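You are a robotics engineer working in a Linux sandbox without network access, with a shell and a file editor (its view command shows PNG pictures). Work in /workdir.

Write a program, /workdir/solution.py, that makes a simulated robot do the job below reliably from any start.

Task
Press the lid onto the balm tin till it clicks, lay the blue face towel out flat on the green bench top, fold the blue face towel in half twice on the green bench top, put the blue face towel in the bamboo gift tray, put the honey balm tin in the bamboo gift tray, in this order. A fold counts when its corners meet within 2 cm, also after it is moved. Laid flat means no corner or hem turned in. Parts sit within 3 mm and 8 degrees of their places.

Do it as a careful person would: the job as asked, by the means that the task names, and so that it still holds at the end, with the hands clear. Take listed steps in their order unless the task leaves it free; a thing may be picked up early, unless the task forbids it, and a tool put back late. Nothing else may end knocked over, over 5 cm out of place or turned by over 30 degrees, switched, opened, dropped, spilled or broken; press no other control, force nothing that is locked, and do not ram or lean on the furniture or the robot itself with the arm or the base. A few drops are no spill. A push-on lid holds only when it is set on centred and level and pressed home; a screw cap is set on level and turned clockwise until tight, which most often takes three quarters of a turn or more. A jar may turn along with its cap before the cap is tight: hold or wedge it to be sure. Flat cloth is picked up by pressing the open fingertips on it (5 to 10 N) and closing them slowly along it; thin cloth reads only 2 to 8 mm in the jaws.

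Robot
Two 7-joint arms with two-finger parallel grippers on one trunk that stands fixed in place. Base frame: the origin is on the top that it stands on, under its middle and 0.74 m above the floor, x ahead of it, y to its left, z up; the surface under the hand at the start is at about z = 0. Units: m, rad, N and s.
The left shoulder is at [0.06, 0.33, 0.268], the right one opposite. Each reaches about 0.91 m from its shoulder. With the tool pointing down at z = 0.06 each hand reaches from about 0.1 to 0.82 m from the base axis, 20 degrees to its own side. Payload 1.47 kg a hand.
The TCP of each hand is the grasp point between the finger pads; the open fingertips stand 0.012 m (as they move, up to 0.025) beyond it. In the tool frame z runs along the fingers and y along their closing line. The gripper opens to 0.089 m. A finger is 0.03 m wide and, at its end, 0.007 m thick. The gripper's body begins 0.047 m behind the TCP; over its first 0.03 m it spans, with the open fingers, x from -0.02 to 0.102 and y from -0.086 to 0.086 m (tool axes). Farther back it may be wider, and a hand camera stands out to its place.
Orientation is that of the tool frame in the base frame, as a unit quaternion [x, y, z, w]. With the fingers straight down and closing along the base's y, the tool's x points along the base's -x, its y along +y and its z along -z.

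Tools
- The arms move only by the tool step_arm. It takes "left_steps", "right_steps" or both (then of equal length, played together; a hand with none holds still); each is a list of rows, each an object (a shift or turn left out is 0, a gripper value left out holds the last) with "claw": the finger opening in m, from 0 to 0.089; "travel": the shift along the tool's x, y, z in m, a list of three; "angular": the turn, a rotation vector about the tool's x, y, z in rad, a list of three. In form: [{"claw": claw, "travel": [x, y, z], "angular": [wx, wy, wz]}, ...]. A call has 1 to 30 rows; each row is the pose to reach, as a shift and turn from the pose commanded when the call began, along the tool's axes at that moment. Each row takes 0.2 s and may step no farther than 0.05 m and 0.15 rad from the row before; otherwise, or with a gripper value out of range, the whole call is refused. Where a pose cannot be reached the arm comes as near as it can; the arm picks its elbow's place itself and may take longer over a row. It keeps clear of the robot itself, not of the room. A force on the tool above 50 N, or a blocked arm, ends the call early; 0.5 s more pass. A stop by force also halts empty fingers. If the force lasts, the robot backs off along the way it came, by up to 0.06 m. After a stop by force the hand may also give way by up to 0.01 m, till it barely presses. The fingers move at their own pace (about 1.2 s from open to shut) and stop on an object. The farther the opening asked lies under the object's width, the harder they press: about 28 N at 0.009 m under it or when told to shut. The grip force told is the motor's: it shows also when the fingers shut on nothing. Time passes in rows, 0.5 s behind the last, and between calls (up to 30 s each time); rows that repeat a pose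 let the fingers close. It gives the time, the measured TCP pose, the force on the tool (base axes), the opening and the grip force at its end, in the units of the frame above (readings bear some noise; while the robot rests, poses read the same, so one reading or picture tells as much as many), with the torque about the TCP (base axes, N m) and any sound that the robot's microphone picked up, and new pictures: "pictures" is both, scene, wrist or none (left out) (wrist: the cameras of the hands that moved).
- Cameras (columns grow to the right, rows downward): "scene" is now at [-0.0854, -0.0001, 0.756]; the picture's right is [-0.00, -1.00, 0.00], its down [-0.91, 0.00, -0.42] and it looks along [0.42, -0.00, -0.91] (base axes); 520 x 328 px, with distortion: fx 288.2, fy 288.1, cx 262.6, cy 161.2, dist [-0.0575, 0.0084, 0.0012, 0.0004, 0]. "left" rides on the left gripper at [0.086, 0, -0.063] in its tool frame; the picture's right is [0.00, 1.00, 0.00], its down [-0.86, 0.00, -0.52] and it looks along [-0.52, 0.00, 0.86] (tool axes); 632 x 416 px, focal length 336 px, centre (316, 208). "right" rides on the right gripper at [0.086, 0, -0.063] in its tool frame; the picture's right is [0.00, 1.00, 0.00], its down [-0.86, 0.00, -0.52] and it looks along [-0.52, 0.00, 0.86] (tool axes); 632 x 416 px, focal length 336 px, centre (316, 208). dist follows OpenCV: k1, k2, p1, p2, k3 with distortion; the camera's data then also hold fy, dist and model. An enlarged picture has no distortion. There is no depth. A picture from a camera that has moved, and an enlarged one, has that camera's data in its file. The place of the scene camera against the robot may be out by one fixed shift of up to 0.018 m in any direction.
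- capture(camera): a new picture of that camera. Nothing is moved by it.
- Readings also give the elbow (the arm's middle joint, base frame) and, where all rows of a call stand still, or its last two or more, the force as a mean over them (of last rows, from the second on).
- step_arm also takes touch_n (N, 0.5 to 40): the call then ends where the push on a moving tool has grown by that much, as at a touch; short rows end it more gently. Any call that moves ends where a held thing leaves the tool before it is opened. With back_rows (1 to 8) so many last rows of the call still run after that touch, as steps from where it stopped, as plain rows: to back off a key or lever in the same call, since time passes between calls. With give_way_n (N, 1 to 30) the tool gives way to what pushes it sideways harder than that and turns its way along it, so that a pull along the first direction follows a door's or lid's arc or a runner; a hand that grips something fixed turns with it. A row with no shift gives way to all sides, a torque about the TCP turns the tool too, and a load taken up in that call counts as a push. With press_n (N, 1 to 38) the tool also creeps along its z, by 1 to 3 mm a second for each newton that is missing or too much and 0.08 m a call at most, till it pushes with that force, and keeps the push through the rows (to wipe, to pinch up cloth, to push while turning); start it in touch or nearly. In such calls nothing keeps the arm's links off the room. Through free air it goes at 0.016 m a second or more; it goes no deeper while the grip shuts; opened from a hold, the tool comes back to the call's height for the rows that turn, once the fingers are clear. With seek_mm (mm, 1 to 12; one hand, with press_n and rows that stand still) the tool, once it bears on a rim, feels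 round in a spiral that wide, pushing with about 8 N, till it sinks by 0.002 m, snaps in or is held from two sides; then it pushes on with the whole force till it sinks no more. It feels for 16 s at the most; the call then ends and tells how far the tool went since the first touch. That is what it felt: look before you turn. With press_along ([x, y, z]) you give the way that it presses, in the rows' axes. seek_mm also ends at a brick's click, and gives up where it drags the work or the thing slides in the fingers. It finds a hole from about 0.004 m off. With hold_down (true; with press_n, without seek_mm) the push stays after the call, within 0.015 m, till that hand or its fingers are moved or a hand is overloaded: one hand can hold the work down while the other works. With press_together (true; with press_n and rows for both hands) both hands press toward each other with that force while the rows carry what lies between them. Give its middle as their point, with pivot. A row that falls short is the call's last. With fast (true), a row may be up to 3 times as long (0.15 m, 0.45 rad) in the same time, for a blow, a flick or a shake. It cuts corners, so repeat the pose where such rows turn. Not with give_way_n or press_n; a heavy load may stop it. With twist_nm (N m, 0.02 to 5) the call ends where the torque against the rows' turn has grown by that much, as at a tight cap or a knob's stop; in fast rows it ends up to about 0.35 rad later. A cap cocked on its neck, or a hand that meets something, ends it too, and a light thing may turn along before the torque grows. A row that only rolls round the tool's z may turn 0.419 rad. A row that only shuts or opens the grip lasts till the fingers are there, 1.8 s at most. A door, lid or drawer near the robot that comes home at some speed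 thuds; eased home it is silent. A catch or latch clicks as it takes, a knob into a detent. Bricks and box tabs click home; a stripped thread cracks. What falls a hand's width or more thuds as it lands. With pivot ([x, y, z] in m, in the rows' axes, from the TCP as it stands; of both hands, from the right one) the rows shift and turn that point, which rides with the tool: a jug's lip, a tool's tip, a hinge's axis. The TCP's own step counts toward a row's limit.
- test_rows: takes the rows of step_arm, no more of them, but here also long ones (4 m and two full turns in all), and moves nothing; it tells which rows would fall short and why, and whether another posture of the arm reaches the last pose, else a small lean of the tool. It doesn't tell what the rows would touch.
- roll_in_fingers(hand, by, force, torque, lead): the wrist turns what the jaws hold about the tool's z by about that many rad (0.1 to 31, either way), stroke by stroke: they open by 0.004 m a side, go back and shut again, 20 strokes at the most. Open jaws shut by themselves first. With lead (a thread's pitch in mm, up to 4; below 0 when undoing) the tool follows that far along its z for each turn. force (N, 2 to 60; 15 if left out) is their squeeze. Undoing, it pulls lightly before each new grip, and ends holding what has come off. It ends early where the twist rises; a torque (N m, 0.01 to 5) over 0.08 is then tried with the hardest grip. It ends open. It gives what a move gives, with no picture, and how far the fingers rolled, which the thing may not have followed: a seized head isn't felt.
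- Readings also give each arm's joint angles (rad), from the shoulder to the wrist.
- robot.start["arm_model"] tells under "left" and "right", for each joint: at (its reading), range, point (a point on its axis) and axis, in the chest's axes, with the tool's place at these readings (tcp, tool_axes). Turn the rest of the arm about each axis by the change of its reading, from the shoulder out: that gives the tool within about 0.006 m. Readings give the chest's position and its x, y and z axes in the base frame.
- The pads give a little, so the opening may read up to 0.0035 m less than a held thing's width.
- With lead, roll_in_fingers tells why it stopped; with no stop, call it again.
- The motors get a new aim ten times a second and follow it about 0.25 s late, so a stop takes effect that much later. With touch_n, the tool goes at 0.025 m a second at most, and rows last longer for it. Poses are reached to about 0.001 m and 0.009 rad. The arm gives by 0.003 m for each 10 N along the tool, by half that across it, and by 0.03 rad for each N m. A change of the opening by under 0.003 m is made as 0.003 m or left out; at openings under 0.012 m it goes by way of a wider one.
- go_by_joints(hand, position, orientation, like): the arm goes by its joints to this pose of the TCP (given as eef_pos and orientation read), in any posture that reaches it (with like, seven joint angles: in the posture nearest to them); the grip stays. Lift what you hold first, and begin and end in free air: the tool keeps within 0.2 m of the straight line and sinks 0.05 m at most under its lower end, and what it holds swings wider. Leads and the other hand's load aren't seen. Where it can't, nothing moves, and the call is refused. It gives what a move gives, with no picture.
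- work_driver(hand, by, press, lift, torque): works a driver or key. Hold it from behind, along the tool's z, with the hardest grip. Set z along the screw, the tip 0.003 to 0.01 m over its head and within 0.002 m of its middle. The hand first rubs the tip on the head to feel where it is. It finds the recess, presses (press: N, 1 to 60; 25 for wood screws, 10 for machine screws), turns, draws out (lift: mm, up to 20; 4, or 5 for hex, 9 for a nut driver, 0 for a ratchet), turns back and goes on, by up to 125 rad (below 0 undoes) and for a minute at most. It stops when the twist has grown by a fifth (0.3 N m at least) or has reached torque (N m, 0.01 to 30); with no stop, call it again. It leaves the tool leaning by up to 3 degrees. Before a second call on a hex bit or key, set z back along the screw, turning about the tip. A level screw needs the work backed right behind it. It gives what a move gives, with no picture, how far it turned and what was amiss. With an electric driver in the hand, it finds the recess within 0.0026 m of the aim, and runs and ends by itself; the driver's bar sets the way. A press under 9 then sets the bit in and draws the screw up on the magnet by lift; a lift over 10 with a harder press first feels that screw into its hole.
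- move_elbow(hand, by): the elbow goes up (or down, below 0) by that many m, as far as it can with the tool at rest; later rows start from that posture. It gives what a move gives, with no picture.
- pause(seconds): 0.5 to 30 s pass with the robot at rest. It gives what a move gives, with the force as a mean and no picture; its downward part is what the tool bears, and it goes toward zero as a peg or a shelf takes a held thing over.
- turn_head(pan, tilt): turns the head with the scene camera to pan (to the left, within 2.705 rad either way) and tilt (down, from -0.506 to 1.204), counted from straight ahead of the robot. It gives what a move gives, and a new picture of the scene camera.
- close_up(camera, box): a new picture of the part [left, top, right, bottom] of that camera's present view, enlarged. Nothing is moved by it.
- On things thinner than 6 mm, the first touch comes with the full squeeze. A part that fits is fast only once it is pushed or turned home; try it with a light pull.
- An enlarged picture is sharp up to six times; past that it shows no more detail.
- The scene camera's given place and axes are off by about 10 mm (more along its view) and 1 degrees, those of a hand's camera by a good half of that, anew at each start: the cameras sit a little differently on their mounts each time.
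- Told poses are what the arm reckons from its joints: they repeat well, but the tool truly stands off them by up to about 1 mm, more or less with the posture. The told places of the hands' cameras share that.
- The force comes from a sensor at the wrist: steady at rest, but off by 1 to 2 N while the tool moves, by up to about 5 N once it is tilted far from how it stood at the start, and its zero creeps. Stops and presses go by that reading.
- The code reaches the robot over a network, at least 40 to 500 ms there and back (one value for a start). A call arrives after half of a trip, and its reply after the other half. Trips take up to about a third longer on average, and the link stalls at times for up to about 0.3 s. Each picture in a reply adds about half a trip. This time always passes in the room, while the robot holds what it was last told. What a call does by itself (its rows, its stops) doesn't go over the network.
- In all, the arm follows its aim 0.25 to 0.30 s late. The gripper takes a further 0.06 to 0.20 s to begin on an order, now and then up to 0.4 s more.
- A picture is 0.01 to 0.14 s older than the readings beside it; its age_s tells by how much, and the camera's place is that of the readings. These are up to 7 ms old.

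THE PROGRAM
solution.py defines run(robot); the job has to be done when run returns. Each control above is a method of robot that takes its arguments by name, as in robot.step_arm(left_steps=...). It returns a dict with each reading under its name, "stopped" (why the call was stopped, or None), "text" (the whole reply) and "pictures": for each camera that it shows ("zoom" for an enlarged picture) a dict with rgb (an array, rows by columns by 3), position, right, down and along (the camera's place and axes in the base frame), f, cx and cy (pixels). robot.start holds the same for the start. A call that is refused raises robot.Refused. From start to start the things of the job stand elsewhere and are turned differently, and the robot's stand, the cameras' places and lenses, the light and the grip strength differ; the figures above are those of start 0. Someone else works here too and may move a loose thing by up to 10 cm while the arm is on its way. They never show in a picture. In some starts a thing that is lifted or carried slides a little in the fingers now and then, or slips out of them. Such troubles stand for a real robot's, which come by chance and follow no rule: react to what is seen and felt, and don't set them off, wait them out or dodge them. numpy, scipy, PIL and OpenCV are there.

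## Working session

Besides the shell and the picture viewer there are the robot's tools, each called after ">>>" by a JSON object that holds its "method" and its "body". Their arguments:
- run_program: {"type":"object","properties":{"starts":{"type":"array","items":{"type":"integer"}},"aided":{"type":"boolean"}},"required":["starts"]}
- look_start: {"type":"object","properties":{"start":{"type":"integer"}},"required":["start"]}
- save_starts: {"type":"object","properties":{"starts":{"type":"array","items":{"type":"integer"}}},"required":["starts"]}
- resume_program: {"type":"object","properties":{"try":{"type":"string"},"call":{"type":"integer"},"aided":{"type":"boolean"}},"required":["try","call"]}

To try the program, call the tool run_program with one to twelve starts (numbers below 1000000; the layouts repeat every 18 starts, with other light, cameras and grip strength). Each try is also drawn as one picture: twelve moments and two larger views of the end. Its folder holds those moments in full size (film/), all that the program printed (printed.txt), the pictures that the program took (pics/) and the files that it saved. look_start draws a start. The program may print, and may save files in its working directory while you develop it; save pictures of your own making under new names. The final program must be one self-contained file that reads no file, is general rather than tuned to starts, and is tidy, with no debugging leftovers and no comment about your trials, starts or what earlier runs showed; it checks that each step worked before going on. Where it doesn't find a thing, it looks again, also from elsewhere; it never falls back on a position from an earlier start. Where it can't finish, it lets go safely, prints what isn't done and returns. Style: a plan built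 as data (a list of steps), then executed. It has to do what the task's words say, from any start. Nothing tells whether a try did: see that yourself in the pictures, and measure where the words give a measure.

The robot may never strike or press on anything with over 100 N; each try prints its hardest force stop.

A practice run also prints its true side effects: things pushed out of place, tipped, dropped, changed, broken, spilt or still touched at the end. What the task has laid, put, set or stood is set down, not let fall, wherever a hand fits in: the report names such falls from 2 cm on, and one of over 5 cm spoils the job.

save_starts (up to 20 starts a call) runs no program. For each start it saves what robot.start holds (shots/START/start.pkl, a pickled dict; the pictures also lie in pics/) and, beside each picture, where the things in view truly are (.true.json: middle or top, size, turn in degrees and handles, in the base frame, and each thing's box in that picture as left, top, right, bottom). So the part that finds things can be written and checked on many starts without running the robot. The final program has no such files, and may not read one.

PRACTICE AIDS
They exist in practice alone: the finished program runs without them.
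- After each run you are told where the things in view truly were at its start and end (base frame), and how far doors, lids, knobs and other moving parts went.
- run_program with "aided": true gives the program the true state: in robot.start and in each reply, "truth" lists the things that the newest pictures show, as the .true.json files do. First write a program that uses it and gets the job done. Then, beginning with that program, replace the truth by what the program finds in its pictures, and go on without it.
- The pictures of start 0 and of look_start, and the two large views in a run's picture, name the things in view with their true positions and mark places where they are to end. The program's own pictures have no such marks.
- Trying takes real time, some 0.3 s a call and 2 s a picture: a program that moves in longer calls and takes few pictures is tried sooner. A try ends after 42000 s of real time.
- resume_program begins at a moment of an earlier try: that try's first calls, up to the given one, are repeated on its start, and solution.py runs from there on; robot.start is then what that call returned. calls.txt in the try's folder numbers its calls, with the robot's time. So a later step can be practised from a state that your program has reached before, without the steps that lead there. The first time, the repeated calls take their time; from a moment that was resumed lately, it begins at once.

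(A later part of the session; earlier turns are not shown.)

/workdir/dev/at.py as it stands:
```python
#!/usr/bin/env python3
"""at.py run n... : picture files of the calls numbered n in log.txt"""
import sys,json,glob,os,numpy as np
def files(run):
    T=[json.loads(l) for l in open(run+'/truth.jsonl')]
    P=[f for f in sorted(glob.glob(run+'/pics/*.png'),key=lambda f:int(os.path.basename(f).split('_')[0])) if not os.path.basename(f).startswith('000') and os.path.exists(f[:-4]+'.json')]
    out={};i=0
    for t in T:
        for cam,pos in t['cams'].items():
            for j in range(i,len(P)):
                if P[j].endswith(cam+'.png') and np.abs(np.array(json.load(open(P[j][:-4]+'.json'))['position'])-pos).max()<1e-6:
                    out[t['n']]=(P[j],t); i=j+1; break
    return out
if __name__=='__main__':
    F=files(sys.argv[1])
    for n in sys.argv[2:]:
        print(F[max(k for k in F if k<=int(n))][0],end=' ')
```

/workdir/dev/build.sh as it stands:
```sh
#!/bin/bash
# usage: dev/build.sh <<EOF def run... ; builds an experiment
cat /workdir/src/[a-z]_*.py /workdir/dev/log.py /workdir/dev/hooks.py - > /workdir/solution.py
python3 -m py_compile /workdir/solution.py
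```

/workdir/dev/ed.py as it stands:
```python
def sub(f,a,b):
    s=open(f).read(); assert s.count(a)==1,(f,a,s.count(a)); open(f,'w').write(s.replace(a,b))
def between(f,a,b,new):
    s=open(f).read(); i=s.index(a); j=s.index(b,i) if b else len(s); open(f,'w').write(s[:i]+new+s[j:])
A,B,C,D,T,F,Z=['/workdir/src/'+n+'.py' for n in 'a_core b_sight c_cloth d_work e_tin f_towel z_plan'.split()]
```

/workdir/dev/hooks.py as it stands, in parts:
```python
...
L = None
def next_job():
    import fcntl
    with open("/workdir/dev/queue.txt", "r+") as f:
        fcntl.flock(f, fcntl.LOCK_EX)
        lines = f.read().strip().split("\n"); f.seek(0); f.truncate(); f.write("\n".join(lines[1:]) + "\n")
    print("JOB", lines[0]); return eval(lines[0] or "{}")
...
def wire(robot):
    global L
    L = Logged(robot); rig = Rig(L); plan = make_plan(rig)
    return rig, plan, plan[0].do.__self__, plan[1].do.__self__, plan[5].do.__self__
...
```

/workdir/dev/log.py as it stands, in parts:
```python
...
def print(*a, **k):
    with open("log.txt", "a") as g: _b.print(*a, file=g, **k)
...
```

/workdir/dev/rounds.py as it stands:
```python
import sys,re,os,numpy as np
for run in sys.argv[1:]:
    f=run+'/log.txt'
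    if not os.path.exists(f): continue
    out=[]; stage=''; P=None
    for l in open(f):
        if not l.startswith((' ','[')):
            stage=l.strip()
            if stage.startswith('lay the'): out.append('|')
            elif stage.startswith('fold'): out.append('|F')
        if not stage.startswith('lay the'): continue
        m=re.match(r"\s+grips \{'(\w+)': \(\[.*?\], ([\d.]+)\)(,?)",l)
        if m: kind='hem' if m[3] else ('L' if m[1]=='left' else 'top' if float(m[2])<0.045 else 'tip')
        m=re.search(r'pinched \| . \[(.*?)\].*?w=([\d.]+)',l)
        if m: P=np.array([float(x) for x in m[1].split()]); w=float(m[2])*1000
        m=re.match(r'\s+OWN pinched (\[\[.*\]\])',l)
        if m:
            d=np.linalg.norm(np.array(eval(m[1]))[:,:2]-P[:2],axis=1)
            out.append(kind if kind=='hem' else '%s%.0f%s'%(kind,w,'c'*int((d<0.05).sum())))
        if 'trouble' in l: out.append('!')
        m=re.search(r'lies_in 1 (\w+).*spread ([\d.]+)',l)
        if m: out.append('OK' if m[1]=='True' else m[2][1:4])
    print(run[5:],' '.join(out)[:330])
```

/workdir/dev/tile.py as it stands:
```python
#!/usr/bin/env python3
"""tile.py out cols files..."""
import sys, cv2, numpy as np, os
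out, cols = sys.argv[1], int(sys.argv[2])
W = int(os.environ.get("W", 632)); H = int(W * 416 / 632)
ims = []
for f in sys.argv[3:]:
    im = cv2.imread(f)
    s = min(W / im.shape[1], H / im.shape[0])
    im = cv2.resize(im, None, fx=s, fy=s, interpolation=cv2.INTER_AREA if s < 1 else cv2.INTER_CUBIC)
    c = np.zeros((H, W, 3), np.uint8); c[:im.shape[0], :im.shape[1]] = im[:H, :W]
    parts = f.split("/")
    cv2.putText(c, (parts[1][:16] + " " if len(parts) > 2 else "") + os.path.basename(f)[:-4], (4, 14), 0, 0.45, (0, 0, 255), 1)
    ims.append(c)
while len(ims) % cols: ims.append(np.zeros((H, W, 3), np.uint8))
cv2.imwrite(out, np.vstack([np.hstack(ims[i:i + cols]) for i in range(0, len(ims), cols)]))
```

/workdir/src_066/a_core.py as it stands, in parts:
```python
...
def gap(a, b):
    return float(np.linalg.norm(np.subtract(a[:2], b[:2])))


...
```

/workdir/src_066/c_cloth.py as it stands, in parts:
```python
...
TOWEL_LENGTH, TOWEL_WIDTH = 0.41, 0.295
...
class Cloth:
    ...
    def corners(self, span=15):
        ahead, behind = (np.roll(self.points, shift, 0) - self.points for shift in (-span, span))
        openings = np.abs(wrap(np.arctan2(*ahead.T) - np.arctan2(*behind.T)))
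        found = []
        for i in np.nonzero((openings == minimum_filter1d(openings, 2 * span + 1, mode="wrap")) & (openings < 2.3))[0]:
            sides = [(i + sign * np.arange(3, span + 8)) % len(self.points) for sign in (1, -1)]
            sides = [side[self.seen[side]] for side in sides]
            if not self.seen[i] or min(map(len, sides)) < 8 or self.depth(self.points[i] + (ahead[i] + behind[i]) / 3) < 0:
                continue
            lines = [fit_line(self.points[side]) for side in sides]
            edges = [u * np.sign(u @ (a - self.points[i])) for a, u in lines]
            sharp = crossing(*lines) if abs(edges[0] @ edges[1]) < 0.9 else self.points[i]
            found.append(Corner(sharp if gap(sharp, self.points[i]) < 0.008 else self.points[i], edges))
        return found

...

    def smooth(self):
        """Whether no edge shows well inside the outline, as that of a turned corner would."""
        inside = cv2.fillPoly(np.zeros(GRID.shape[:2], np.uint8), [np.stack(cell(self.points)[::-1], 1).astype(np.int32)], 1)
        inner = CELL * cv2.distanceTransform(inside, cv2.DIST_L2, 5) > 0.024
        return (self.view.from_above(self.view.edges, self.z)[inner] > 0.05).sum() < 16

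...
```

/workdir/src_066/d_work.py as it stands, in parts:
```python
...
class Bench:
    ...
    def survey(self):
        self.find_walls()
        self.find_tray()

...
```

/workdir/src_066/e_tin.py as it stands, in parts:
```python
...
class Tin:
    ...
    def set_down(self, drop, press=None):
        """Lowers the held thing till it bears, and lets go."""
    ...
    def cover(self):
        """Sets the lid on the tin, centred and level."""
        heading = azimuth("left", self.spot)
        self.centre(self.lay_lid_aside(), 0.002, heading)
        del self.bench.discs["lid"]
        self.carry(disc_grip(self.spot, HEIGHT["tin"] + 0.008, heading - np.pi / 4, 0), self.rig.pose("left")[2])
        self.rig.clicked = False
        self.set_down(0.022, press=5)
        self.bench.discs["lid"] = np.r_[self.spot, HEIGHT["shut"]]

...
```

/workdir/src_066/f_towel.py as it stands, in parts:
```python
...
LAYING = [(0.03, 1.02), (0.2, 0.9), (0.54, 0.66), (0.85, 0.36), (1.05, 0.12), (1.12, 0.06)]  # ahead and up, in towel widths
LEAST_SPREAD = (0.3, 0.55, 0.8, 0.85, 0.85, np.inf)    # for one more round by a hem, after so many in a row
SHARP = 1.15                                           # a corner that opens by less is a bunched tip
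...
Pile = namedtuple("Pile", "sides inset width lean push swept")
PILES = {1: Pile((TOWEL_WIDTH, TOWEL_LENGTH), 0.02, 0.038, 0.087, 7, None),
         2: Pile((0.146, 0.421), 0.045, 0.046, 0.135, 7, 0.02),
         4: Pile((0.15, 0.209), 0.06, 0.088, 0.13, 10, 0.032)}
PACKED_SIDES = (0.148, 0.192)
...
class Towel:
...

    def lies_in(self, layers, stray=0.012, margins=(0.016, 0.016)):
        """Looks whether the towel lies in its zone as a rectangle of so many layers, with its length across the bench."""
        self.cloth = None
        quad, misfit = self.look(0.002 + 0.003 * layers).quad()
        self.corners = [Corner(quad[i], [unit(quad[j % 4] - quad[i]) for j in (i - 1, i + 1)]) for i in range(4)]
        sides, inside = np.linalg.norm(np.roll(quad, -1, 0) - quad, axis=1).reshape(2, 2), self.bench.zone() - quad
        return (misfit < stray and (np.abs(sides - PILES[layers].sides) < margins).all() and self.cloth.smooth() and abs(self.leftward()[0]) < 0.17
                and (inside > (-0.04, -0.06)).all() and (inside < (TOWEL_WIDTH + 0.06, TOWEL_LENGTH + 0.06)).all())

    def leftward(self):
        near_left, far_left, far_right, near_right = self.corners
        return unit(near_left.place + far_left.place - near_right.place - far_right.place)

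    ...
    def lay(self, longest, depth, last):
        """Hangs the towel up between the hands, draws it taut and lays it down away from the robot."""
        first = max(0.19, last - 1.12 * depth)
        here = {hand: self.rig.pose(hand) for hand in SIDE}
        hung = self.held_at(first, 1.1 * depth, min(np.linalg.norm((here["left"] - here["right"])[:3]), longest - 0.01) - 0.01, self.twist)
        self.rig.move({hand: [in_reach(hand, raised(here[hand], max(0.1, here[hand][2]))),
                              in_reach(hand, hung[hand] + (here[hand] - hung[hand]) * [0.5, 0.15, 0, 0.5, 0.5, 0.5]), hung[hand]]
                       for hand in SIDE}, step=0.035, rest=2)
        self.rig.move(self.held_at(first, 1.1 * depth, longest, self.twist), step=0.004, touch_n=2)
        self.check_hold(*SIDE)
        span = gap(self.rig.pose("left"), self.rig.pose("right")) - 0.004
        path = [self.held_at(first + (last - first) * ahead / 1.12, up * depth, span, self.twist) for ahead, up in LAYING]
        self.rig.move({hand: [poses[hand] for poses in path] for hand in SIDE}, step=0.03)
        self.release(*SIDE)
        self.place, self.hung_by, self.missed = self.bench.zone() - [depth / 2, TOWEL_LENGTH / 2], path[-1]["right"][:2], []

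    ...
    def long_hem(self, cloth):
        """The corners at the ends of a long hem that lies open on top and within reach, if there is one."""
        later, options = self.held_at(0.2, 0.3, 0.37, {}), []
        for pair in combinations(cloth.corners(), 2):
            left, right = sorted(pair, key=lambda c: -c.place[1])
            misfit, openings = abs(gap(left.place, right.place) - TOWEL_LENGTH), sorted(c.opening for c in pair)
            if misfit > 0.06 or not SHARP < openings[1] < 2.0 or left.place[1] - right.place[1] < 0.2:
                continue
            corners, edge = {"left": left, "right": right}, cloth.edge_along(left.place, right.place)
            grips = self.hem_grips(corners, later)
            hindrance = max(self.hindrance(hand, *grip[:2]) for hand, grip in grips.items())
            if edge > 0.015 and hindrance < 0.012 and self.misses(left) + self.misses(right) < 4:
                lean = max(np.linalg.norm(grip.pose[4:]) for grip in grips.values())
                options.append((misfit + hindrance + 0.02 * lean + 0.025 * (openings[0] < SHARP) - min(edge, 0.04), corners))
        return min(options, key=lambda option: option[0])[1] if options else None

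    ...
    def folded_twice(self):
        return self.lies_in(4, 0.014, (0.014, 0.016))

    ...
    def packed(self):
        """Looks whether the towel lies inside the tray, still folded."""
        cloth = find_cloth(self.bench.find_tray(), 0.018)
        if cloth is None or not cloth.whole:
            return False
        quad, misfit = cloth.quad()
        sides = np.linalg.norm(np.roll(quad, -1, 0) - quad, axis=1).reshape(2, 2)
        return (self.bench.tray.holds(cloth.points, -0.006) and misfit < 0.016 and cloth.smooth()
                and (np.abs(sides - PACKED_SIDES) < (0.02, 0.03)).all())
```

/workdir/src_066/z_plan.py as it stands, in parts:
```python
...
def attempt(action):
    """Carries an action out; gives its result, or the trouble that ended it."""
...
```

```bash
cd /workdir && python3 - <<'EOF'
exec(open('dev/ed.py').read())
sub(C,"gap(sharp, self.points[i]) < 0.008 else","gap(sharp, self.points[i]) < 0.001 * (span - 7) else")
sub(C,'''    def smooth(self):
        """Whether no edge shows well inside the outline, as that of a turned corner would."""''','''    def smooth(self, border):
        """Whether no edge shows farther inside than the border, as that of a turned corner or a shifted layer would."""''')
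sub(C,"cv2.DIST_L2, 5) > 0.024","cv2.DIST_L2, 5) > border")
sub(F,'''        return (misfit < stray and (np.abs(sides - PILES[layers].sides) < margins).all() and self.cloth.smooth() and abs(self.leftward()[0]) < 0.17
                and (inside > (-0.04, -0.06)).all() and (inside < (TOWEL_WIDTH + 0.06, TOWEL_LENGTH + 0.06)).all())
''','''        slack = 0.01 * layers + np.array([0.03, 0.05])
        return (misfit < stray and (np.abs(sides - PILES[layers].sides) < margins).all() and self.cloth.smooth(border)
                and abs(self.leftward()[0]) < 0.16 + 0.01 * layers
                and (inside > -slack).all() and (inside < slack.max() + (TOWEL_WIDTH, TOWEL_LENGTH)).all())
''')
sub(F,"def lies_in(self, layers, stray=0.012, margins=(0.016, 0.016)):","def lies_in(self, layers, stray=0.012, margins=(0.016, 0.016), border=0.024):")
sub(F,"return self.lies_in(4, 0.014, (0.014, 0.016))","return self.lies_in(4, 0.014, (0.009, 0.016), 0.018)")
sub(F,"4: Pile((0.15, 0.209)","4: Pile((0.149, 0.209)")
sub(F,"misfit < 0.016 and cloth.smooth()","misfit < 0.015 and cloth.smooth(0.0155)")
sub(F,"if misfit > 0.06 or not SHARP","if misfit > (0.03 if self.hem_rounds else 0.06) or not SHARP")
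sub(T,"self.set_down(0.022, press=5)","self.set_down(0.03, press=5)")
sub(F,"first = max(0.19, last - 1.12 * depth)","first = max(NEAREST, last - 1.12 * depth)")
sub(F,"LEAST_SPREAD = (","NEAREST = 0.19                                         # that the towel may hang ahead of the robot\nLEAST_SPREAD = (")
EOF
cat > dev/lay_run.py <<'EOF'
SNAP = False
def run(robot):
    global NEAREST, LAYING
    r, plan, b, t, w = wire(robot)
    job = next_job(); NEAREST = job["first"]
    if job.get("soft"): LAYING = [(0.03, 1.0), (0.25, 0.91), (0.56, 0.68), (0.86, 0.37), (1.05, 0.12), (1.12, 0.06)]
    b.survey(); out = []
    for i in range(5):
        print("lay the towel out flat")
        w.hem_rounds = min(w.hem_rounds, 1)
        if isinstance(attempt(w.spread), Trouble):
            attempt(w.let_go); attempt(r.set_free)
        ok = attempt(w.flat); out.append("OK" if ok is True or ok is np.True_ else "%.2f" % w.cloth.spread)
    _b.print(job, out, L.alarms[:2])
EOF
dev/build.sh < dev/lay_run.py; for i in 1 2 3; do echo 'dict(first=0.165)'; echo 'dict(first=0.15)'; echo 'dict(first=0.165,soft=1)'; echo 'dict(first=0.19,soft=1)'; done > dev/queue.txt; python3 dev/t_step.py runs/066_start190 runs/066_start192 2>&1 | tail -5; cat dev/mock.py | head -60
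```

```text
066_start190/pics/228_right.png      lies True  true 24 misfit  6 sides [151. 209. 159. 204.] deep4 12 deep8 12 deep16  9
066_start192/pics/258_right.png      lies False true 47 misfit 20 sides [146. 226. 150. 202.] deep4 45 deep8 43 deep16 37
066_start192/pics/418_left.png       pack True  true 11 misfit  6 sides [147. 189. 147. 200.] deep4  9 deep8  9 deep16  6
066_start190/pics/251_left.png       pack True  true 23 misfit  6 sides [149. 195. 153. 200.] deep4  9 deep8  8 deep16  6
066_start192/pics/255_left.png       pack False true 47 misfit 19 sides [144. 212. 150. 198.] deep4 37 deep8 35 deep16 29
"""Kinematic stand-in: plays the towel's moves with made-up corners and reports the arms' room."""
import sys; sys.path.insert(0,'/workdir/dev')
from data import *
import time
ns=load_src(); exec(open('/workdir/dev/log.py').read().split('import builtins')[0],ns)
globals().update({k:v for k,v in ns.items() if not k.startswith('__')})
np.set_printoptions(precision=2,suppress=True,linewidth=200)
class Fake:
    class Refused(Exception): pass
    def __init__(s,walls,q):
        s.arms={h:Arm(_MODEL,h) for h in SIDE}; s.walls=walls; s.q=q; s.w=dict.fromkeys(SIDE,0.089); s.log=[]; s.gbj=0; s.calls=0; s.tag=''
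        s.start=dict(s.reply(),**_MODEL); s.minroom=1; s.notes=[]; s.held_gbj=0
    def reply(s,stopped=None):
        o={'stopped':stopped}
        for h in SIDE:
            p,t,_,_=s.arms[h].chain(s.q[h]); o.update({h+'_eef_pos':p,h+'_orientation':Rotation.from_matrix(t).as_quat(),h+'_joint angles':s.q[h],h+'_width':s.w[h],h+'_gripper_force':10})
        return o
    def reach(s,h,goal,frame,q):
        a=s.arms[h]
        for _ in range(30):
            p,t,J=a.jacobian(q); e=np.r_[goal-p,cv2.Rodrigues(frame@t.T)[0].ravel()]
            if np.abs(e).max()<1e-4: break
            free=np.ones(7)
            for _ in range(3):
                Jf=J*free; st=Jf.T@np.linalg.solve(Jf@Jf.T+1e-5*np.eye(6),e); st*=min(1,0.1/np.abs(st).max())
                bad=(q+st>a.range[:,1])|(q+st<a.range[:,0])
                if not bad.any(): break
                free[bad]=0
            q=np.clip(q+st,*a.range.T)
        return q,np.abs(e).max()
    def note(s,h,e):
        r=s.arms[h].strain(s.q[h],Surroundings(s.walls,np.ones(3),np.ones(3)))[0]
        s.post=min(getattr(s,'post',1),gap(s.arms[h].chain(s.q[h])[2][3],(0,0)))
        o='left' if h=='right' else 'right'; P,Q=s.arms[h].chain(s.q[h])[2],s.arms[o].chain(s.q[o])[2]; s.other=min(getattr(s,'other',1),np.linalg.norm(P[4]-Q[3]),np.linalg.norm(P[3]-Q[4]),np.linalg.norm(P[3]-Q[3]))
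        if r<s.minroom and s.tag!='survey': s.minroom=r; s.where=s.tag
        if e>0.004: s.notes.append('%s short %s %.3f %s'%(s.tag,h,e,s.q[h]))
    def step_arm(s,touch_n=None,press_n=None,**k):
        s.calls+=1
        for h in SIDE:
            p,t,_,_=s.arms[h].chain(s.q[h])
            for row in k.get(h+'_steps',[]):
                if 'claw' in row: s.w[h]=max(0.005,row['claw'])
                s.q[h],e=s.reach(h,p+t@row.get('travel',np.zeros(3)),t@Rotation.from_rotvec(row.get('angular',np.zeros(3))).as_matrix(),s.q[h]); s.note(h,e)
        return s.reply()
    def go_by_joints(s,hand,position,orientation,like):
        s.gbj+=1; s.held_gbj+=s.w[hand]<0.01
        s.q[hand],e=s.reach(hand,np.array(position),Rotation.from_quat(orientation).as_matrix(),np.array(like)); s.note(hand,e); return s.reply()
class T_:
    def __init__(s,y): s.right_edge=y
def corner(xy,a,opening=np.pi/2): return Corner(np.array(xy),[way(a-opening/2),way(a+opening/2)])
def rect(far_left,depth,length,turn):
    u,v=way(turn+np.pi),way(turn-np.pi/2); q=[far_left+depth*u,far_left,far_left+length*v,far_left+depth*u+length*v]
    return [Corner(q[i],[unit(q[j%4]-q[i]) for j in (i-1,i+1)]) for i in range(4)]
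class C_:
    spread=0.3
    def __init__(s,c): s.c=c; s.middle=np.zeros(2)
    def corners(s): return [s.c]
def trial(walls,edge,seed):
    rng=np.random.default_rng(seed)
    starts=sorted(glob.glob('/workdir/runs/042*/state.jsonl')); st=json.loads(open(starts[seed%len(starts)]).readline())['state']
```

>>> {"method": "run_program", "body": {"starts": [206,224,242,260,278,296,314,332,350,368,386,404], "aided": true}}

```text
start 206: the program ran to its end; ended at 301 s after 148 calls; force stops 0; side effects: none; picture: runs/067_start206/film.png
truly, at the start (base frame, m): balm tin lid middle [-0.006, 0.209, 0.006], turned 130.0 degrees; blue face towel middle [0.296, -0.32, 0.021], its own corners [[0.267, -0.212, 0.003], [0.364, -0.243, 0.003], [0.333, -0.261, 0.011], [0.166, -0.358, 0.014]], 26% lying open; green bench top top [0.215, -0.095, 0.0], turned -90.0 degrees; bamboo gift tray inside top [0.373, 0.223, 0.005], turned -2.0 degrees; honey balm tin middle [0.194, 0.184, 0.022], turned -73.0 degrees; bamboo gift tray middle [0.373, 0.223, 0.014], turned -2.0 degrees
truly, at the end (base frame, m): balm tin lid middle [-0.006, 0.209, 0.006], turned 130.0 degrees; blue face towel middle [0.356, -0.313, 0.003], its own corners [[0.506, -0.106, 0.004], [0.212, -0.105, 0.007], [0.211, -0.524, 0.003], [0.509, -0.515, 0.005]], 100% lying open; green bench top top [0.215, -0.095, 0.0], turned -90.0 degrees; bamboo gift tray inside top [0.373, 0.223, 0.005], turned -2.0 degrees; honey balm tin middle [0.194, 0.184, 0.022], turned -73.0 degrees; bamboo gift tray middle [0.373, 0.223, 0.014], turned -2.0 degrees; balm board middle [0.157, 0.2, 0.005], turned -90.0 degrees
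{'first': 0.15} ['0.53', 'OK', 'OK', 'OK', 'OK'] []

start 224: the program ran to its end; ended at 385 s after 164 calls; force stops 0; side effects: none; picture: runs/067_start224/film.png
truly, at the start (base frame, m): balm tin lid middle [-0.006, 0.209, 0.006], turned 130.0 degrees; blue face towel middle [0.296, -0.32, 0.021], its own corners [[0.267, -0.212, 0.003], [0.364, -0.243, 0.003], [0.333, -0.261, 0.011], [0.166, -0.358, 0.014]], 26% lying open; green bench top top [0.215, -0.095, 0.0], turned -90.0 degrees; bamboo gift tray inside top [0.373, 0.223, 0.005], turned -2.0 degrees; honey balm tin middle [0.194, 0.184, 0.022], turned -73.0 degrees; bamboo gift tray middle [0.373, 0.223, 0.014], turned -2.0 degrees; balm board middle [0.157, 0.2, 0.005], turned -90.0 degrees
truly, at the end (base frame, m): balm tin lid middle [-0.006, 0.209, 0.006], turned 130.0 degrees; blue face towel middle [0.367, -0.313, 0.003], its own corners [[0.53, -0.114, 0.005], [0.25, -0.101, 0.016], [0.208, -0.514, 0.003], [0.501, -0.523, 0.015]], 99% lying open; green bench top top [0.215, -0.095, 0.0], turned -90.0 degrees; bamboo gift tray inside top [0.373, 0.223, 0.005], turned -2.0 degrees; honey balm tin middle [0.194, 0.184, 0.022], turned -73.0 degrees; bamboo gift tray middle [0.373, 0.223, 0.014], turned -2.0 degrees; balm board middle [0.157, 0.2, 0.005], turned -90.0 degrees
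{'first': 0.15} ['0.51', '0.54', '0.57', '0.59', 'OK'] []

start 242: the program ran to its end; ended at 294 s after 145 calls; force stops 0; side effects: none; picture: runs/067_start242/film.png
truly, at the start (base frame, m): balm tin lid middle [-0.006, 0.209, 0.006], turned 130.0 degrees; blue face towel middle [0.296, -0.32, 0.021], its own corners [[0.267, -0.212, 0.003], [0.364, -0.243, 0.003], [0.333, -0.261, 0.011], [0.166, -0.358, 0.014]], 26% lying open; green bench top top [0.215, -0.095, 0.0], turned -90.0 degrees; bamboo gift tray inside top [0.373, 0.223, 0.005], turned -2.0 degrees; honey balm tin middle [0.194, 0.184, 0.022], turned -73.0 degrees; bamboo gift tray middle [0.373, 0.223, 0.014], turned -2.0 degrees; balm board middle [0.157, 0.2, 0.005], turned -90.0 degrees
truly, at the end (base frame, m): balm tin lid middle [-0.006, 0.209, 0.006], turned 130.0 degrees; blue face towel middle [0.358, -0.323, 0.003], its own corners [[0.509, -0.529, 0.005], [0.22, -0.528, 0.012], [0.209, -0.116, 0.007], [0.504, -0.115, 0.011]], 100% lying open; green bench top top [0.215, -0.095, 0.0], turned -90.0 degrees; bamboo gift tray inside top [0.373, 0.223, 0.005], turned -2.0 degrees; honey balm tin middle [0.194, 0.184, 0.022], turned -73.0 degrees; bamboo gift tray middle [0.373, 0.223, 0.014], turned -2.0 degrees; balm board middle [0.157, 0.2, 0.005], turned -90.0 degrees
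{'first': 0.165} ['0.41', '0.46', '0.83', '0.76', 'OK'] [(58, 'stopped in row 4 (right hand): the held thing left the tool; the commanded pose is now the', [])]

start 260: the program ran to its end; ended at 405 s after 156 calls; force stops 0; side effects: none; picture: runs/067_start260/film.png
truly, at the start (base frame, m): balm tin lid middle [-0.006, 0.209, 0.006], turned 130.0 degrees; blue face towel middle [0.296, -0.32, 0.021], its own corners [[0.267, -0.212, 0.003], [0.364, -0.243, 0.003], [0.333, -0.261, 0.011], [0.166, -0.358, 0.014]], 26% lying open; green bench top top [0.215, -0.095, 0.0], turned -90.0 degrees; bamboo gift tray inside top [0.373, 0.223, 0.005], turned -2.0 degrees; honey balm tin middle [0.194, 0.184, 0.022], turned -73.0 degrees; bamboo gift tray middle [0.373, 0.223, 0.014], turned -2.0 degrees; balm board middle [0.157, 0.2, 0.005], turned -90.0 degrees
truly, at the end (base frame, m): balm tin lid middle [-0.006, 0.209, 0.006], turned 130.0 degrees; blue face towel middle [0.412, -0.295, 0.009], its own corners [[0.394, -0.067, 0.003], [0.461, -0.14, 0.003], [0.471, -0.521, 0.046], [0.258, -0.452, 0.011]], 61% lying open; green bench top top [0.215, -0.095, 0.0], turned -90.0 degrees; bamboo gift tray inside top [0.373, 0.223, 0.005], turned -2.0 degrees; honey balm tin middle [0.194, 0.184, 0.022], turned -73.0 degrees; bamboo gift tray middle [0.373, 0.223, 0.014], turned -2.0 degrees; balm board middle [0.157, 0.2, 0.005], turned -90.0 degrees
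{'first': 0.165} ['0.47', '0.48', '0.46', '0.60', '0.61'] []

start 278: the program ran to its end; ended at 314 s after 137 calls; force stops 0; side effects: none; picture: runs/067_start278/film.png
truly, at the start (base frame, m): balm tin lid middle [-0.006, 0.209, 0.006], turned 130.0 degrees; blue face towel middle [0.296, -0.32, 0.021], its own corners [[0.267, -0.212, 0.003], [0.364, -0.243, 0.003], [0.333, -0.261, 0.011], [0.166, -0.358, 0.014]], 26% lying open; green bench top top [0.215, -0.095, 0.0], turned -90.0 degrees; bamboo gift tray inside top [0.373, 0.223, 0.005], turned -2.0 degrees; honey balm tin middle [0.194, 0.184, 0.022], turned -73.0 degrees; bamboo gift tray middle [0.373, 0.223, 0.014], turned -2.0 degrees; balm board middle [0.157, 0.2, 0.005], turned -90.0 degrees
truly, at the end (base frame, m): balm tin lid middle [-0.006, 0.209, 0.006], turned 130.0 degrees; blue face towel middle [0.387, -0.309, 0.005], its own corners [[0.453, -0.518, 0.018], [0.246, -0.516, 0.003], [0.253, -0.097, 0.004], [0.466, -0.11, 0.027]], 86% lying open; green bench top top [0.215, -0.095, 0.0], turned -90.0 degrees; bamboo gift tray inside top [0.373, 0.223, 0.005], turned -2.0 degrees; honey balm tin middle [0.194, 0.184, 0.022], turned -73.0 degrees; bamboo gift tray middle [0.373, 0.223, 0.014], turned -2.0 degrees; balm board middle [0.157, 0.2, 0.005], turned -90.0 degrees
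{'first': 0.19, 'soft': 1} ['0.38', '0.37', '0.68', '0.57', '0.86'] [(122, 'stopped in row 4 (left hand): the held thing left the tool; the commanded pose is now the ', [])]

start 296: the program ran to its end; ended at 291 s after 132 calls; force stops 0; side effects: none; picture: runs/067_start296/film.png
truly, at the start (base frame, m): balm tin lid middle [-0.006, 0.209, 0.006], turned 130.0 degrees; blue face towel middle [0.296, -0.32, 0.021], its own corners [[0.267, -0.212, 0.003], [0.364, -0.243, 0.003], [0.333, -0.261, 0.011], [0.166, -0.358, 0.014]], 26% lying open; green bench top top [0.215, -0.095, 0.0], turned -90.0 degrees; bamboo gift tray inside top [0.373, 0.223, 0.005], turned -2.0 degrees; honey balm tin middle [0.194, 0.184, 0.022], turned -73.0 degrees; bamboo gift tray middle [0.373, 0.223, 0.014], turned -2.0 degrees; balm board middle [0.157, 0.2, 0.005], turned -90.0 degrees
truly, at the end (base frame, m): balm tin lid middle [-0.006, 0.209, 0.006], turned 130.0 degrees; blue face towel middle [0.351, -0.315, 0.003], its own corners [[0.206, -0.105, 0.003], [0.5, -0.107, 0.003], [0.502, -0.52, 0.006], [0.205, -0.524, 0.003]], 100% lying open; green bench top top [0.215, -0.095, 0.0], turned -90.0 degrees; bamboo gift tray inside top [0.373, 0.223, 0.005], turned -2.0 degrees; honey balm tin middle [0.194, 0.184, 0.022], turned -73.0 degrees; bamboo gift tray middle [0.373, 0.223, 0.014], turned -2.0 degrees; balm board middle [0.157, 0.2, 0.005], turned -90.0 degrees
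{'first': 0.165, 'soft': 1} ['0.42', '0.87', 'OK', 'OK', 'OK'] []

start 314: the program ran to its end; ended at 328 s after 146 calls; force stops 0; side effects: none; picture: runs/067_start314/film.png
truly, at the start (base frame, m): balm tin lid middle [-0.006, 0.209, 0.006], turned 130.0 degrees; blue face towel middle [0.296, -0.32, 0.021], its own corners [[0.267, -0.212, 0.003], [0.364, -0.243, 0.003], [0.333, -0.261, 0.011], [0.166, -0.358, 0.014]], 26% lying open; green bench top top [0.215, -0.095, 0.0], turned -90.0 degrees; bamboo gift tray inside top [0.373, 0.223, 0.005], turned -2.0 degrees; honey balm tin middle [0.194, 0.184, 0.022], turned -73.0 degrees; bamboo gift tray middle [0.373, 0.223, 0.014], turned -2.0 degrees; balm board middle [0.157, 0.2, 0.005], turned -90.0 degrees
truly, at the end (base frame, m): balm tin lid middle [-0.006, 0.209, 0.006], turned 130.0 degrees; blue face towel middle [0.363, -0.314, 0.003], its own corners [[0.214, -0.105, 0.003], [0.511, -0.107, 0.003], [0.513, -0.522, 0.008], [0.216, -0.523, 0.003]], 100% lying open; green bench top top [0.215, -0.095, 0.0], turned -90.0 degrees; bamboo gift tray inside top [0.373, 0.223, 0.005], turned -2.0 degrees; honey balm tin middle [0.194, 0.184, 0.022], turned -73.0 degrees; bamboo gift tray middle [0.373, 0.223, 0.014], turned -2.0 degrees; balm board middle [0.157, 0.2, 0.005], turned -90.0 degrees
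{'first': 0.165, 'soft': 1} ['0.40', '0.78', 'OK', 'OK', 'OK'] []

start 332: the program ran to its end; ended at 288 s after 133 calls; force stops 0; side effects: none; picture: runs/067_start332/film.png
truly, at the start (base frame, m): balm tin lid middle [-0.006, 0.209, 0.006], turned 130.0 degrees; blue face towel middle [0.296, -0.32, 0.021], its own corners [[0.267, -0.212, 0.003], [0.364, -0.243, 0.003], [0.333, -0.261, 0.011], [0.166, -0.358, 0.014]], 26% lying open; green bench top top [0.215, -0.095, 0.0], turned -90.0 degrees; bamboo gift tray inside top [0.373, 0.223, 0.005], turned -2.0 degrees; honey balm tin middle [0.194, 0.184, 0.022], turned -73.0 degrees; bamboo gift tray middle [0.373, 0.223, 0.014], turned -2.0 degrees; balm board middle [0.157, 0.2, 0.005], turned -90.0 degrees
truly, at the end (base frame, m): balm tin lid middle [-0.006, 0.209, 0.006], turned 130.0 degrees; blue face towel middle [0.371, -0.314, 0.004], its own corners [[0.222, -0.106, 0.003], [0.519, -0.107, 0.003], [0.521, -0.522, 0.009], [0.275, -0.507, 0.003]], 99% lying open; green bench top top [0.215, -0.095, 0.0], turned -90.0 degrees; bamboo gift tray inside top [0.373, 0.223, 0.005], turned -2.0 degrees; honey balm tin middle [0.194, 0.184, 0.022], turned -73.0 degrees; bamboo gift tray middle [0.373, 0.223, 0.014], turned -2.0 degrees; balm board middle [0.157, 0.2, 0.005], turned -90.0 degrees
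{'first': 0.19, 'soft': 1} ['0.45', '0.78', 'OK', 'OK', '1.01'] []

start 350: the program ran to its end; ended at 288 s after 124 calls; force stops 0; side effects: none; picture: runs/067_start350/film.png
truly, at the start (base frame, m): balm tin lid middle [-0.006, 0.209, 0.006], turned 130.0 degrees; blue face towel middle [0.296, -0.32, 0.021], its own corners [[0.267, -0.212, 0.003], [0.364, -0.243, 0.003], [0.333, -0.261, 0.011], [0.166, -0.358, 0.014]], 26% lying open; green bench top top [0.215, -0.095, 0.0], turned -90.0 degrees; bamboo gift tray inside top [0.373, 0.223, 0.005], turned -2.0 degrees; honey balm tin middle [0.194, 0.184, 0.022], turned -73.0 degrees; bamboo gift tray middle [0.373, 0.223, 0.014], turned -2.0 degrees; balm board middle [0.157, 0.2, 0.005], turned -90.0 degrees
truly, at the end (base frame, m): balm tin lid middle [-0.006, 0.209, 0.006], turned 130.0 degrees; blue face towel middle [0.392, -0.32, 0.006], its own corners [[0.304, -0.113, 0.003], [0.466, -0.116, 0.021], [0.479, -0.527, 0.012], [0.311, -0.519, 0.003]], 77% lying open; green bench top top [0.215, -0.095, 0.0], turned -90.0 degrees; bamboo gift tray inside top [0.373, 0.223, 0.005], turned -2.0 degrees; honey balm tin middle [0.194, 0.184, 0.022], turned -73.0 degrees; bamboo gift tray middle [0.373, 0.223, 0.014], turned -2.0 degrees; balm board middle [0.157, 0.2, 0.005], turned -90.0 degrees
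{'first': 0.19, 'soft': 1} ['0.47', '0.84', '1.00', '0.92', '0.79'] []

start 368: the program ran to its end; ended at 400 s after 166 calls; force stops 0; side effects: none; picture: runs/067_start368/film.png
truly, at the start (base frame, m): balm tin lid middle [-0.006, 0.209, 0.006], turned 130.0 degrees; blue face towel middle [0.296, -0.32, 0.021], its own corners [[0.267, -0.212, 0.003], [0.364, -0.243, 0.003], [0.333, -0.261, 0.011], [0.166, -0.358, 0.014]], 26% lying open; green bench top top [0.215, -0.095, 0.0], turned -90.0 degrees; bamboo gift tray inside top [0.373, 0.223, 0.005], turned -2.0 degrees; honey balm tin middle [0.194, 0.184, 0.022], turned -73.0 degrees; bamboo gift tray middle [0.373, 0.223, 0.014], turned -2.0 degrees; balm board middle [0.157, 0.2, 0.005], turned -90.0 degrees
truly, at the end (base frame, m): balm tin lid middle [-0.006, 0.209, 0.006], turned 130.0 degrees; blue face towel middle [0.354, -0.312, 0.003], its own corners [[0.208, -0.522, 0.004], [0.503, -0.52, 0.013], [0.504, -0.106, 0.008], [0.208, -0.104, 0.003]], 100% lying open; green bench top top [0.215, -0.095, 0.0], turned -90.0 degrees; bamboo gift tray inside top [0.373, 0.223, 0.005], turned -2.0 degrees; honey balm tin middle [0.194, 0.184, 0.022], turned -73.0 degrees; bamboo gift tray middle [0.373, 0.223, 0.014], turned -2.0 degrees; balm board middle [0.157, 0.2, 0.005], turned -90.0 degrees
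{'first': 0.165, 'soft': 1} ['0.45', '0.46', '0.82', 'OK', 'OK'] []

start 386: the program ran to its end; ended at 345 s after 152 calls; force stops 0; side effects: none; picture: runs/067_start386/film.png
truly, at the start (base frame, m): balm tin lid middle [-0.006, 0.209, 0.006], turned 130.0 degrees; blue face towel middle [0.296, -0.32, 0.021], its own corners [[0.267, -0.212, 0.003], [0.364, -0.243, 0.003], [0.333, -0.261, 0.011], [0.166, -0.358, 0.014]], 26% lying open; green bench top top [0.215, -0.095, 0.0], turned -90.0 degrees; bamboo gift tray inside top [0.373, 0.223, 0.005], turned -2.0 degrees; honey balm tin middle [0.194, 0.184, 0.022], turned -73.0 degrees; bamboo gift tray middle [0.373, 0.223, 0.014], turned -2.0 degrees; balm board middle [0.157, 0.2, 0.005], turned -90.0 degrees
truly, at the end (base frame, m): balm tin lid middle [-0.006, 0.209, 0.006], turned 130.0 degrees; blue face towel middle [0.348, -0.318, 0.003], its own corners [[0.203, -0.527, 0.003], [0.499, -0.526, 0.007], [0.5, -0.111, 0.005], [0.204, -0.109, 0.005]], 100% lying open; green bench top top [0.215, -0.095, 0.0], turned -90.0 degrees; bamboo gift tray inside top [0.373, 0.223, 0.005], turned -2.0 degrees; honey balm tin middle [0.194, 0.184, 0.022], turned -73.0 degrees; bamboo gift tray middle [0.373, 0.223, 0.014], turned -2.0 degrees; balm board middle [0.157, 0.2, 0.005], turned -90.0 degrees
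{'first': 0.15} ['0.42', '0.46', '0.89', 'OK', 'OK'] []

start 404: the program ran to its end; ended at 321 s after 147 calls; force stops 0; side effects: none; picture: runs/067_start404/film.png
truly, at the start (base frame, m): balm tin lid middle [-0.006, 0.209, 0.006], turned 130.0 degrees; blue face towel middle [0.296, -0.32, 0.021], its own corners [[0.267, -0.212, 0.003], [0.364, -0.243, 0.003], [0.333, -0.261, 0.011], [0.166, -0.358, 0.014]], 26% lying open; green bench top top [0.215, -0.095, 0.0], turned -90.0 degrees; bamboo gift tray inside top [0.373, 0.223, 0.005], turned -2.0 degrees; honey balm tin middle [0.194, 0.184, 0.022], turned -73.0 degrees; bamboo gift tray middle [0.373, 0.223, 0.014], turned -2.0 degrees; balm board middle [0.157, 0.2, 0.005], turned -90.0 degrees
truly, at the end (base frame, m): balm tin lid middle [-0.006, 0.209, 0.006], turned 130.0 degrees; blue face towel middle [0.4, -0.317, 0.007], its own corners [[0.286, -0.133, 0.003], [0.513, -0.112, 0.003], [0.536, -0.512, 0.01], [0.326, -0.539, 0.003]], 80% lying open; green bench top top [0.215, -0.095, 0.0], turned -90.0 degrees; bamboo gift tray inside top [0.373, 0.223, 0.005], turned -2.0 degrees; honey balm tin middle [0.194, 0.184, 0.022], turned -73.0 degrees; bamboo gift tray middle [0.373, 0.223, 0.014], turned -2.0 degrees; balm board middle [0.157, 0.2, 0.005], turned -90.0 degrees
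{'first': 0.165} ['0.43', '0.46', '0.47', '0.81', '0.81'] []
```

```bash
cd /workdir && python3 dev/rounds.py runs/067_*; grep -h ^JOB runs/067_*/log.txt | tr '\n' ' '; echo; grep -h "OWN lies1" runs/067_start332/log.txt runs/067_start350/log.txt runs/067_start224/log.txt | cut -c1-150;  grep -h "lies_in" runs/067_start332/log.txt runs/067_start350/log.txt runs/067_start224/log.txt| cut -c1-220
```

```text
067_start206 | tip12 L7c .52 | hem OK | hem OK | hem OK | hem OK
067_start224 | tip11 L6c .50 | hem .53 | tip6c L5c .57 | tip6c L5c .59 | hem OK
067_start242 | tip12 L7c .41 | tip6c L5c .46 | hem .82 | hem .76 | hem OK
067_start260 | tip11 L6c .46 | hem .47 | tip5c L8c .46 | tip10c L7 .60 | ! .61
067_start278 | tip12 L7c .38 | ! .37 | hem .68 | tip6c L5c .57 | hem .86
067_start296 | tip12 L6c .42 | hem .87 | hem OK | hem OK | hem OK
067_start314 | tip12 L9c .39 | hem .77 | hem OK | hem OK | hem OK
067_start332 | tip12 L8c .45 | hem .77 | hem OK | hem OK | hem .00
067_start350 | tip12 L8c .46 | hem .83 | hem .00 | hem .91 | hem .78
067_start368 | tip12 L14c .45 | tip12c L6c .45 | hem .81 | hem OK | hem OK
067_start386 | tip12 L6c .42 | tip4c L7c .45 | hem .89 | hem OK | hem OK
067_start404 | tip12 L7c .42 | tip4c L6c .45 | top8 L6c .46 | hem .80 | ! .80
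JOB dict(first=0.15) JOB dict(first=0.15) JOB dict(first=0.165) JOB dict(first=0.165) JOB dict(first=0.19,soft=1) JOB dict(first=0.165,soft=1) JOB dict(first=0.165,soft=1) JOB dict(first=0.19,soft=1) JOB dict(first=0.19,soft=1) JOB dict(first=0.165,soft=1) JOB dict(first=0.15) JOB dict(first=0.165) 
   OWN lies1 [[0.44, -0.137, 0.008], [0.378, -0.356, 0.003], [0.508, -0.433, 0.018], [0.231, -0.425, 0.013]] open 0.45 top 0.035 max h 356 3d 356
   OWN lies1 [[0.549, -0.124, 0.008], [0.315, -0.094, 0.006], [0.256, -0.509, 0.003], [0.526, -0.488, 0.006]] open 0.77 top 0.035 max h 484 3d 484
   OWN lies1 [[0.229, -0.106, 0.003], [0.522, -0.109, 0.003], [0.526, -0.523, 0.009], [0.232, -0.524, 0.003]] open 0.99 top 0.009 max h 512 3d 512
   OWN lies1 [[0.535, -0.104, 0.01], [0.243, -0.104, 0.007], [0.235, -0.52, 0.003], [0.531, -0.52, 0.008]] open 1.0 top 0.01 max h 513 3d 513
   OWN lies1 [[0.222, -0.106, 0.003], [0.519, -0.107, 0.003], [0.521, -0.522, 0.009], [0.275, -0.507, 0.003]] open 0.99 top 0.023 max h 512 3d 512
   OWN lies1 [[0.438, -0.132, 0.003], [0.369, -0.35, 0.003], [0.507, -0.452, 0.012], [0.225, -0.427, 0.023]] open 0.46 top 0.03 max h 364 3d 364
   OWN lies1 [[0.563, -0.123, 0.01], [0.336, -0.103, 0.005], [0.258, -0.51, 0.005], [0.555, -0.495, 0.006]] open 0.83 top 0.03 max h 493 3d 493
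   OWN lies1 [[0.231, -0.095, 0.005], [0.524, -0.105, 0.003], [0.513, -0.519, 0.003], [0.268, -0.5, 0.003]] open 0.99 top 0.027 max h 509 3d 509
   OWN lies1 [[0.506, -0.114, 0.01], [0.275, -0.136, 0.003], [0.306, -0.544, 0.003], [0.541, -0.525, 0.008]] open 0.9 top 0.017 max h 474 3d 474
   OWN lies1 [[0.304, -0.113, 0.003], [0.466, -0.116, 0.021], [0.479, -0.527, 0.012], [0.311, -0.519, 0.003]] open 0.77 top 0.022 max h 449 3d 450
   OWN lies1 [[0.493, -0.116, 0.015], [0.336, -0.346, 0.003], [0.515, -0.434, 0.02], [0.231, -0.362, 0.03]] open 0.5 top 0.03 max h 359 3d 360
   OWN lies1 [[0.507, -0.1, 0.018], [0.312, -0.302, 0.004], [0.469, -0.418, 0.015], [0.216, -0.387, 0.004]] open 0.53 top 0.03 max h 409 3d 409
   OWN lies1 [[0.509, -0.563, 0.018], [0.312, -0.395, 0.003], [0.483, -0.053, 0.014], [0.265, -0.244, 0.007]] open 0.57 top 0.02 max h 511 3d 511
   OWN lies1 [[0.484, -0.053, 0.01], [0.264, -0.237, 0.017], [0.503, -0.568, 0.015], [0.265, -0.402, 0.003]] open 0.6 top 0.02 max h 515 3d 515
   OWN lies1 [[0.53, -0.114, 0.005], [0.25, -0.101, 0.016], [0.208, -0.514, 0.003], [0.501, -0.523, 0.015]] open 0.99 top 0.016 max h 514 3d 514
[58] t=126.9 real=761 lies_in 1 False quad [ 0.471 -0.171  0.5   -0.322  0.497 -0.528  0.22  -0.431] sides [0.154 0.207 0.293 0.362] stray 0.0463 spread 0.450
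[78] t=170.5 real=895 lies_in 1 False quad [ 0.302 -0.094  0.506 -0.134  0.513 -0.509  0.25  -0.515] sides [0.209 0.375 0.263 0.424] stray 0.0501 spread 0.775
[99] t=212.5 real=1024 lies_in 1 True quad [ 0.221 -0.109  0.516 -0.112  0.525 -0.522  0.227 -0.524] sides [0.295 0.41  0.299 0.415] stray 0.0067 spread 1.010
[116] t=250.0 real=1144 lies_in 1 True quad [ 0.239 -0.106  0.531 -0.105  0.53  -0.521  0.23  -0.52 ] sides [0.292 0.416 0.3   0.414] stray 0.0052 spread 1.015
[133] t=287.7 real=1255 lies_in 1 False quad [ 0.217 -0.108  0.513 -0.107  0.522 -0.522  0.224 -0.522] sides [0.296 0.416 0.298 0.414] stray 0.0296 spread 1.006
[51] t=120.5 real=748 lies_in 1 False quad [ 0.467 -0.153  0.488 -0.297  0.497 -0.546  0.223 -0.422] sides [0.145 0.249 0.301 0.363] stray 0.0345 spread 0.467
[72] t=166.4 real=900 lies_in 1 False quad [ 0.311 -0.11   0.536 -0.144  0.553 -0.498  0.247 -0.511] sides [0.228 0.355 0.306 0.406] stray 0.0389 spread 0.837
[89] t=203.9 real=1015 lies_in 1 False quad [ 0.23  -0.092  0.529 -0.104  0.514 -0.516  0.221 -0.508] sides [0.299 0.412 0.293 0.416] stray 0.0285 spread 1.001
[106] t=245.5 real=1185 lies_in 1 False quad [ 0.241 -0.132  0.506 -0.114  0.537 -0.526  0.269 -0.548] sides [0.266 0.413 0.269 0.417] stray 0.0094 spread 0.918
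[124] t=287.3 real=1340 lies_in 1 False quad [ 0.277 -0.108  0.502 -0.112  0.505 -0.523  0.272 -0.524] sides [0.225 0.411 0.233 0.417] stray 0.0116 spread 0.788
[54] t=133.3 real=670 lies_in 1 False quad [ 0.495 -0.111  0.501 -0.451  0.494 -0.536  0.225 -0.384] sides [0.34  0.085 0.308 0.385] stray 0.0222 spread 0.507
[75] t=179.1 real=855 lies_in 1 False quad [-5.95  -6.84   0.514 -0.099  0.494 -0.528  0.191 -0.429] sides [9.34  0.43  0.319 8.878] stray 8.9224 spread 0.537
[111] t=261.8 real=1208 lies_in 1 False quad [ 0.302 -0.22   0.479 -0.067  0.51  -0.566  0.313 -0.413] sides [0.233 0.5   0.25  0.193] stray 0.0322 spread 0.571
[146] t=339.4 real=1476 lies_in 1 False quad [ 0.298 -0.215  0.484 -0.059  0.504 -0.566  0.307 -0.414] sides [0.242 0.507 0.248 0.199] stray 0.0356 spread 0.591
[164] t=384.2 real=1624 lies_in 1 True quad [ 0.238 -0.106  0.532 -0.119  0.503 -0.525  0.205 -0.513] sides [0.294 0.406 0.299 0.409] stray 0.0110 spread 0.998
```

```bash
cd /workdir && f() { grep "lies_in 1" runs/067_start$1/log.txt | sed -E 's/^\[([0-9]+)\].*/\1/'; }; W=380 python3 dev/tile.py v/a.png 5 $(for s in 224 260 404 386 332 278; do python3 dev/at.py runs/067_start$s $(f $s); done)
```

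```text
(no output)
```

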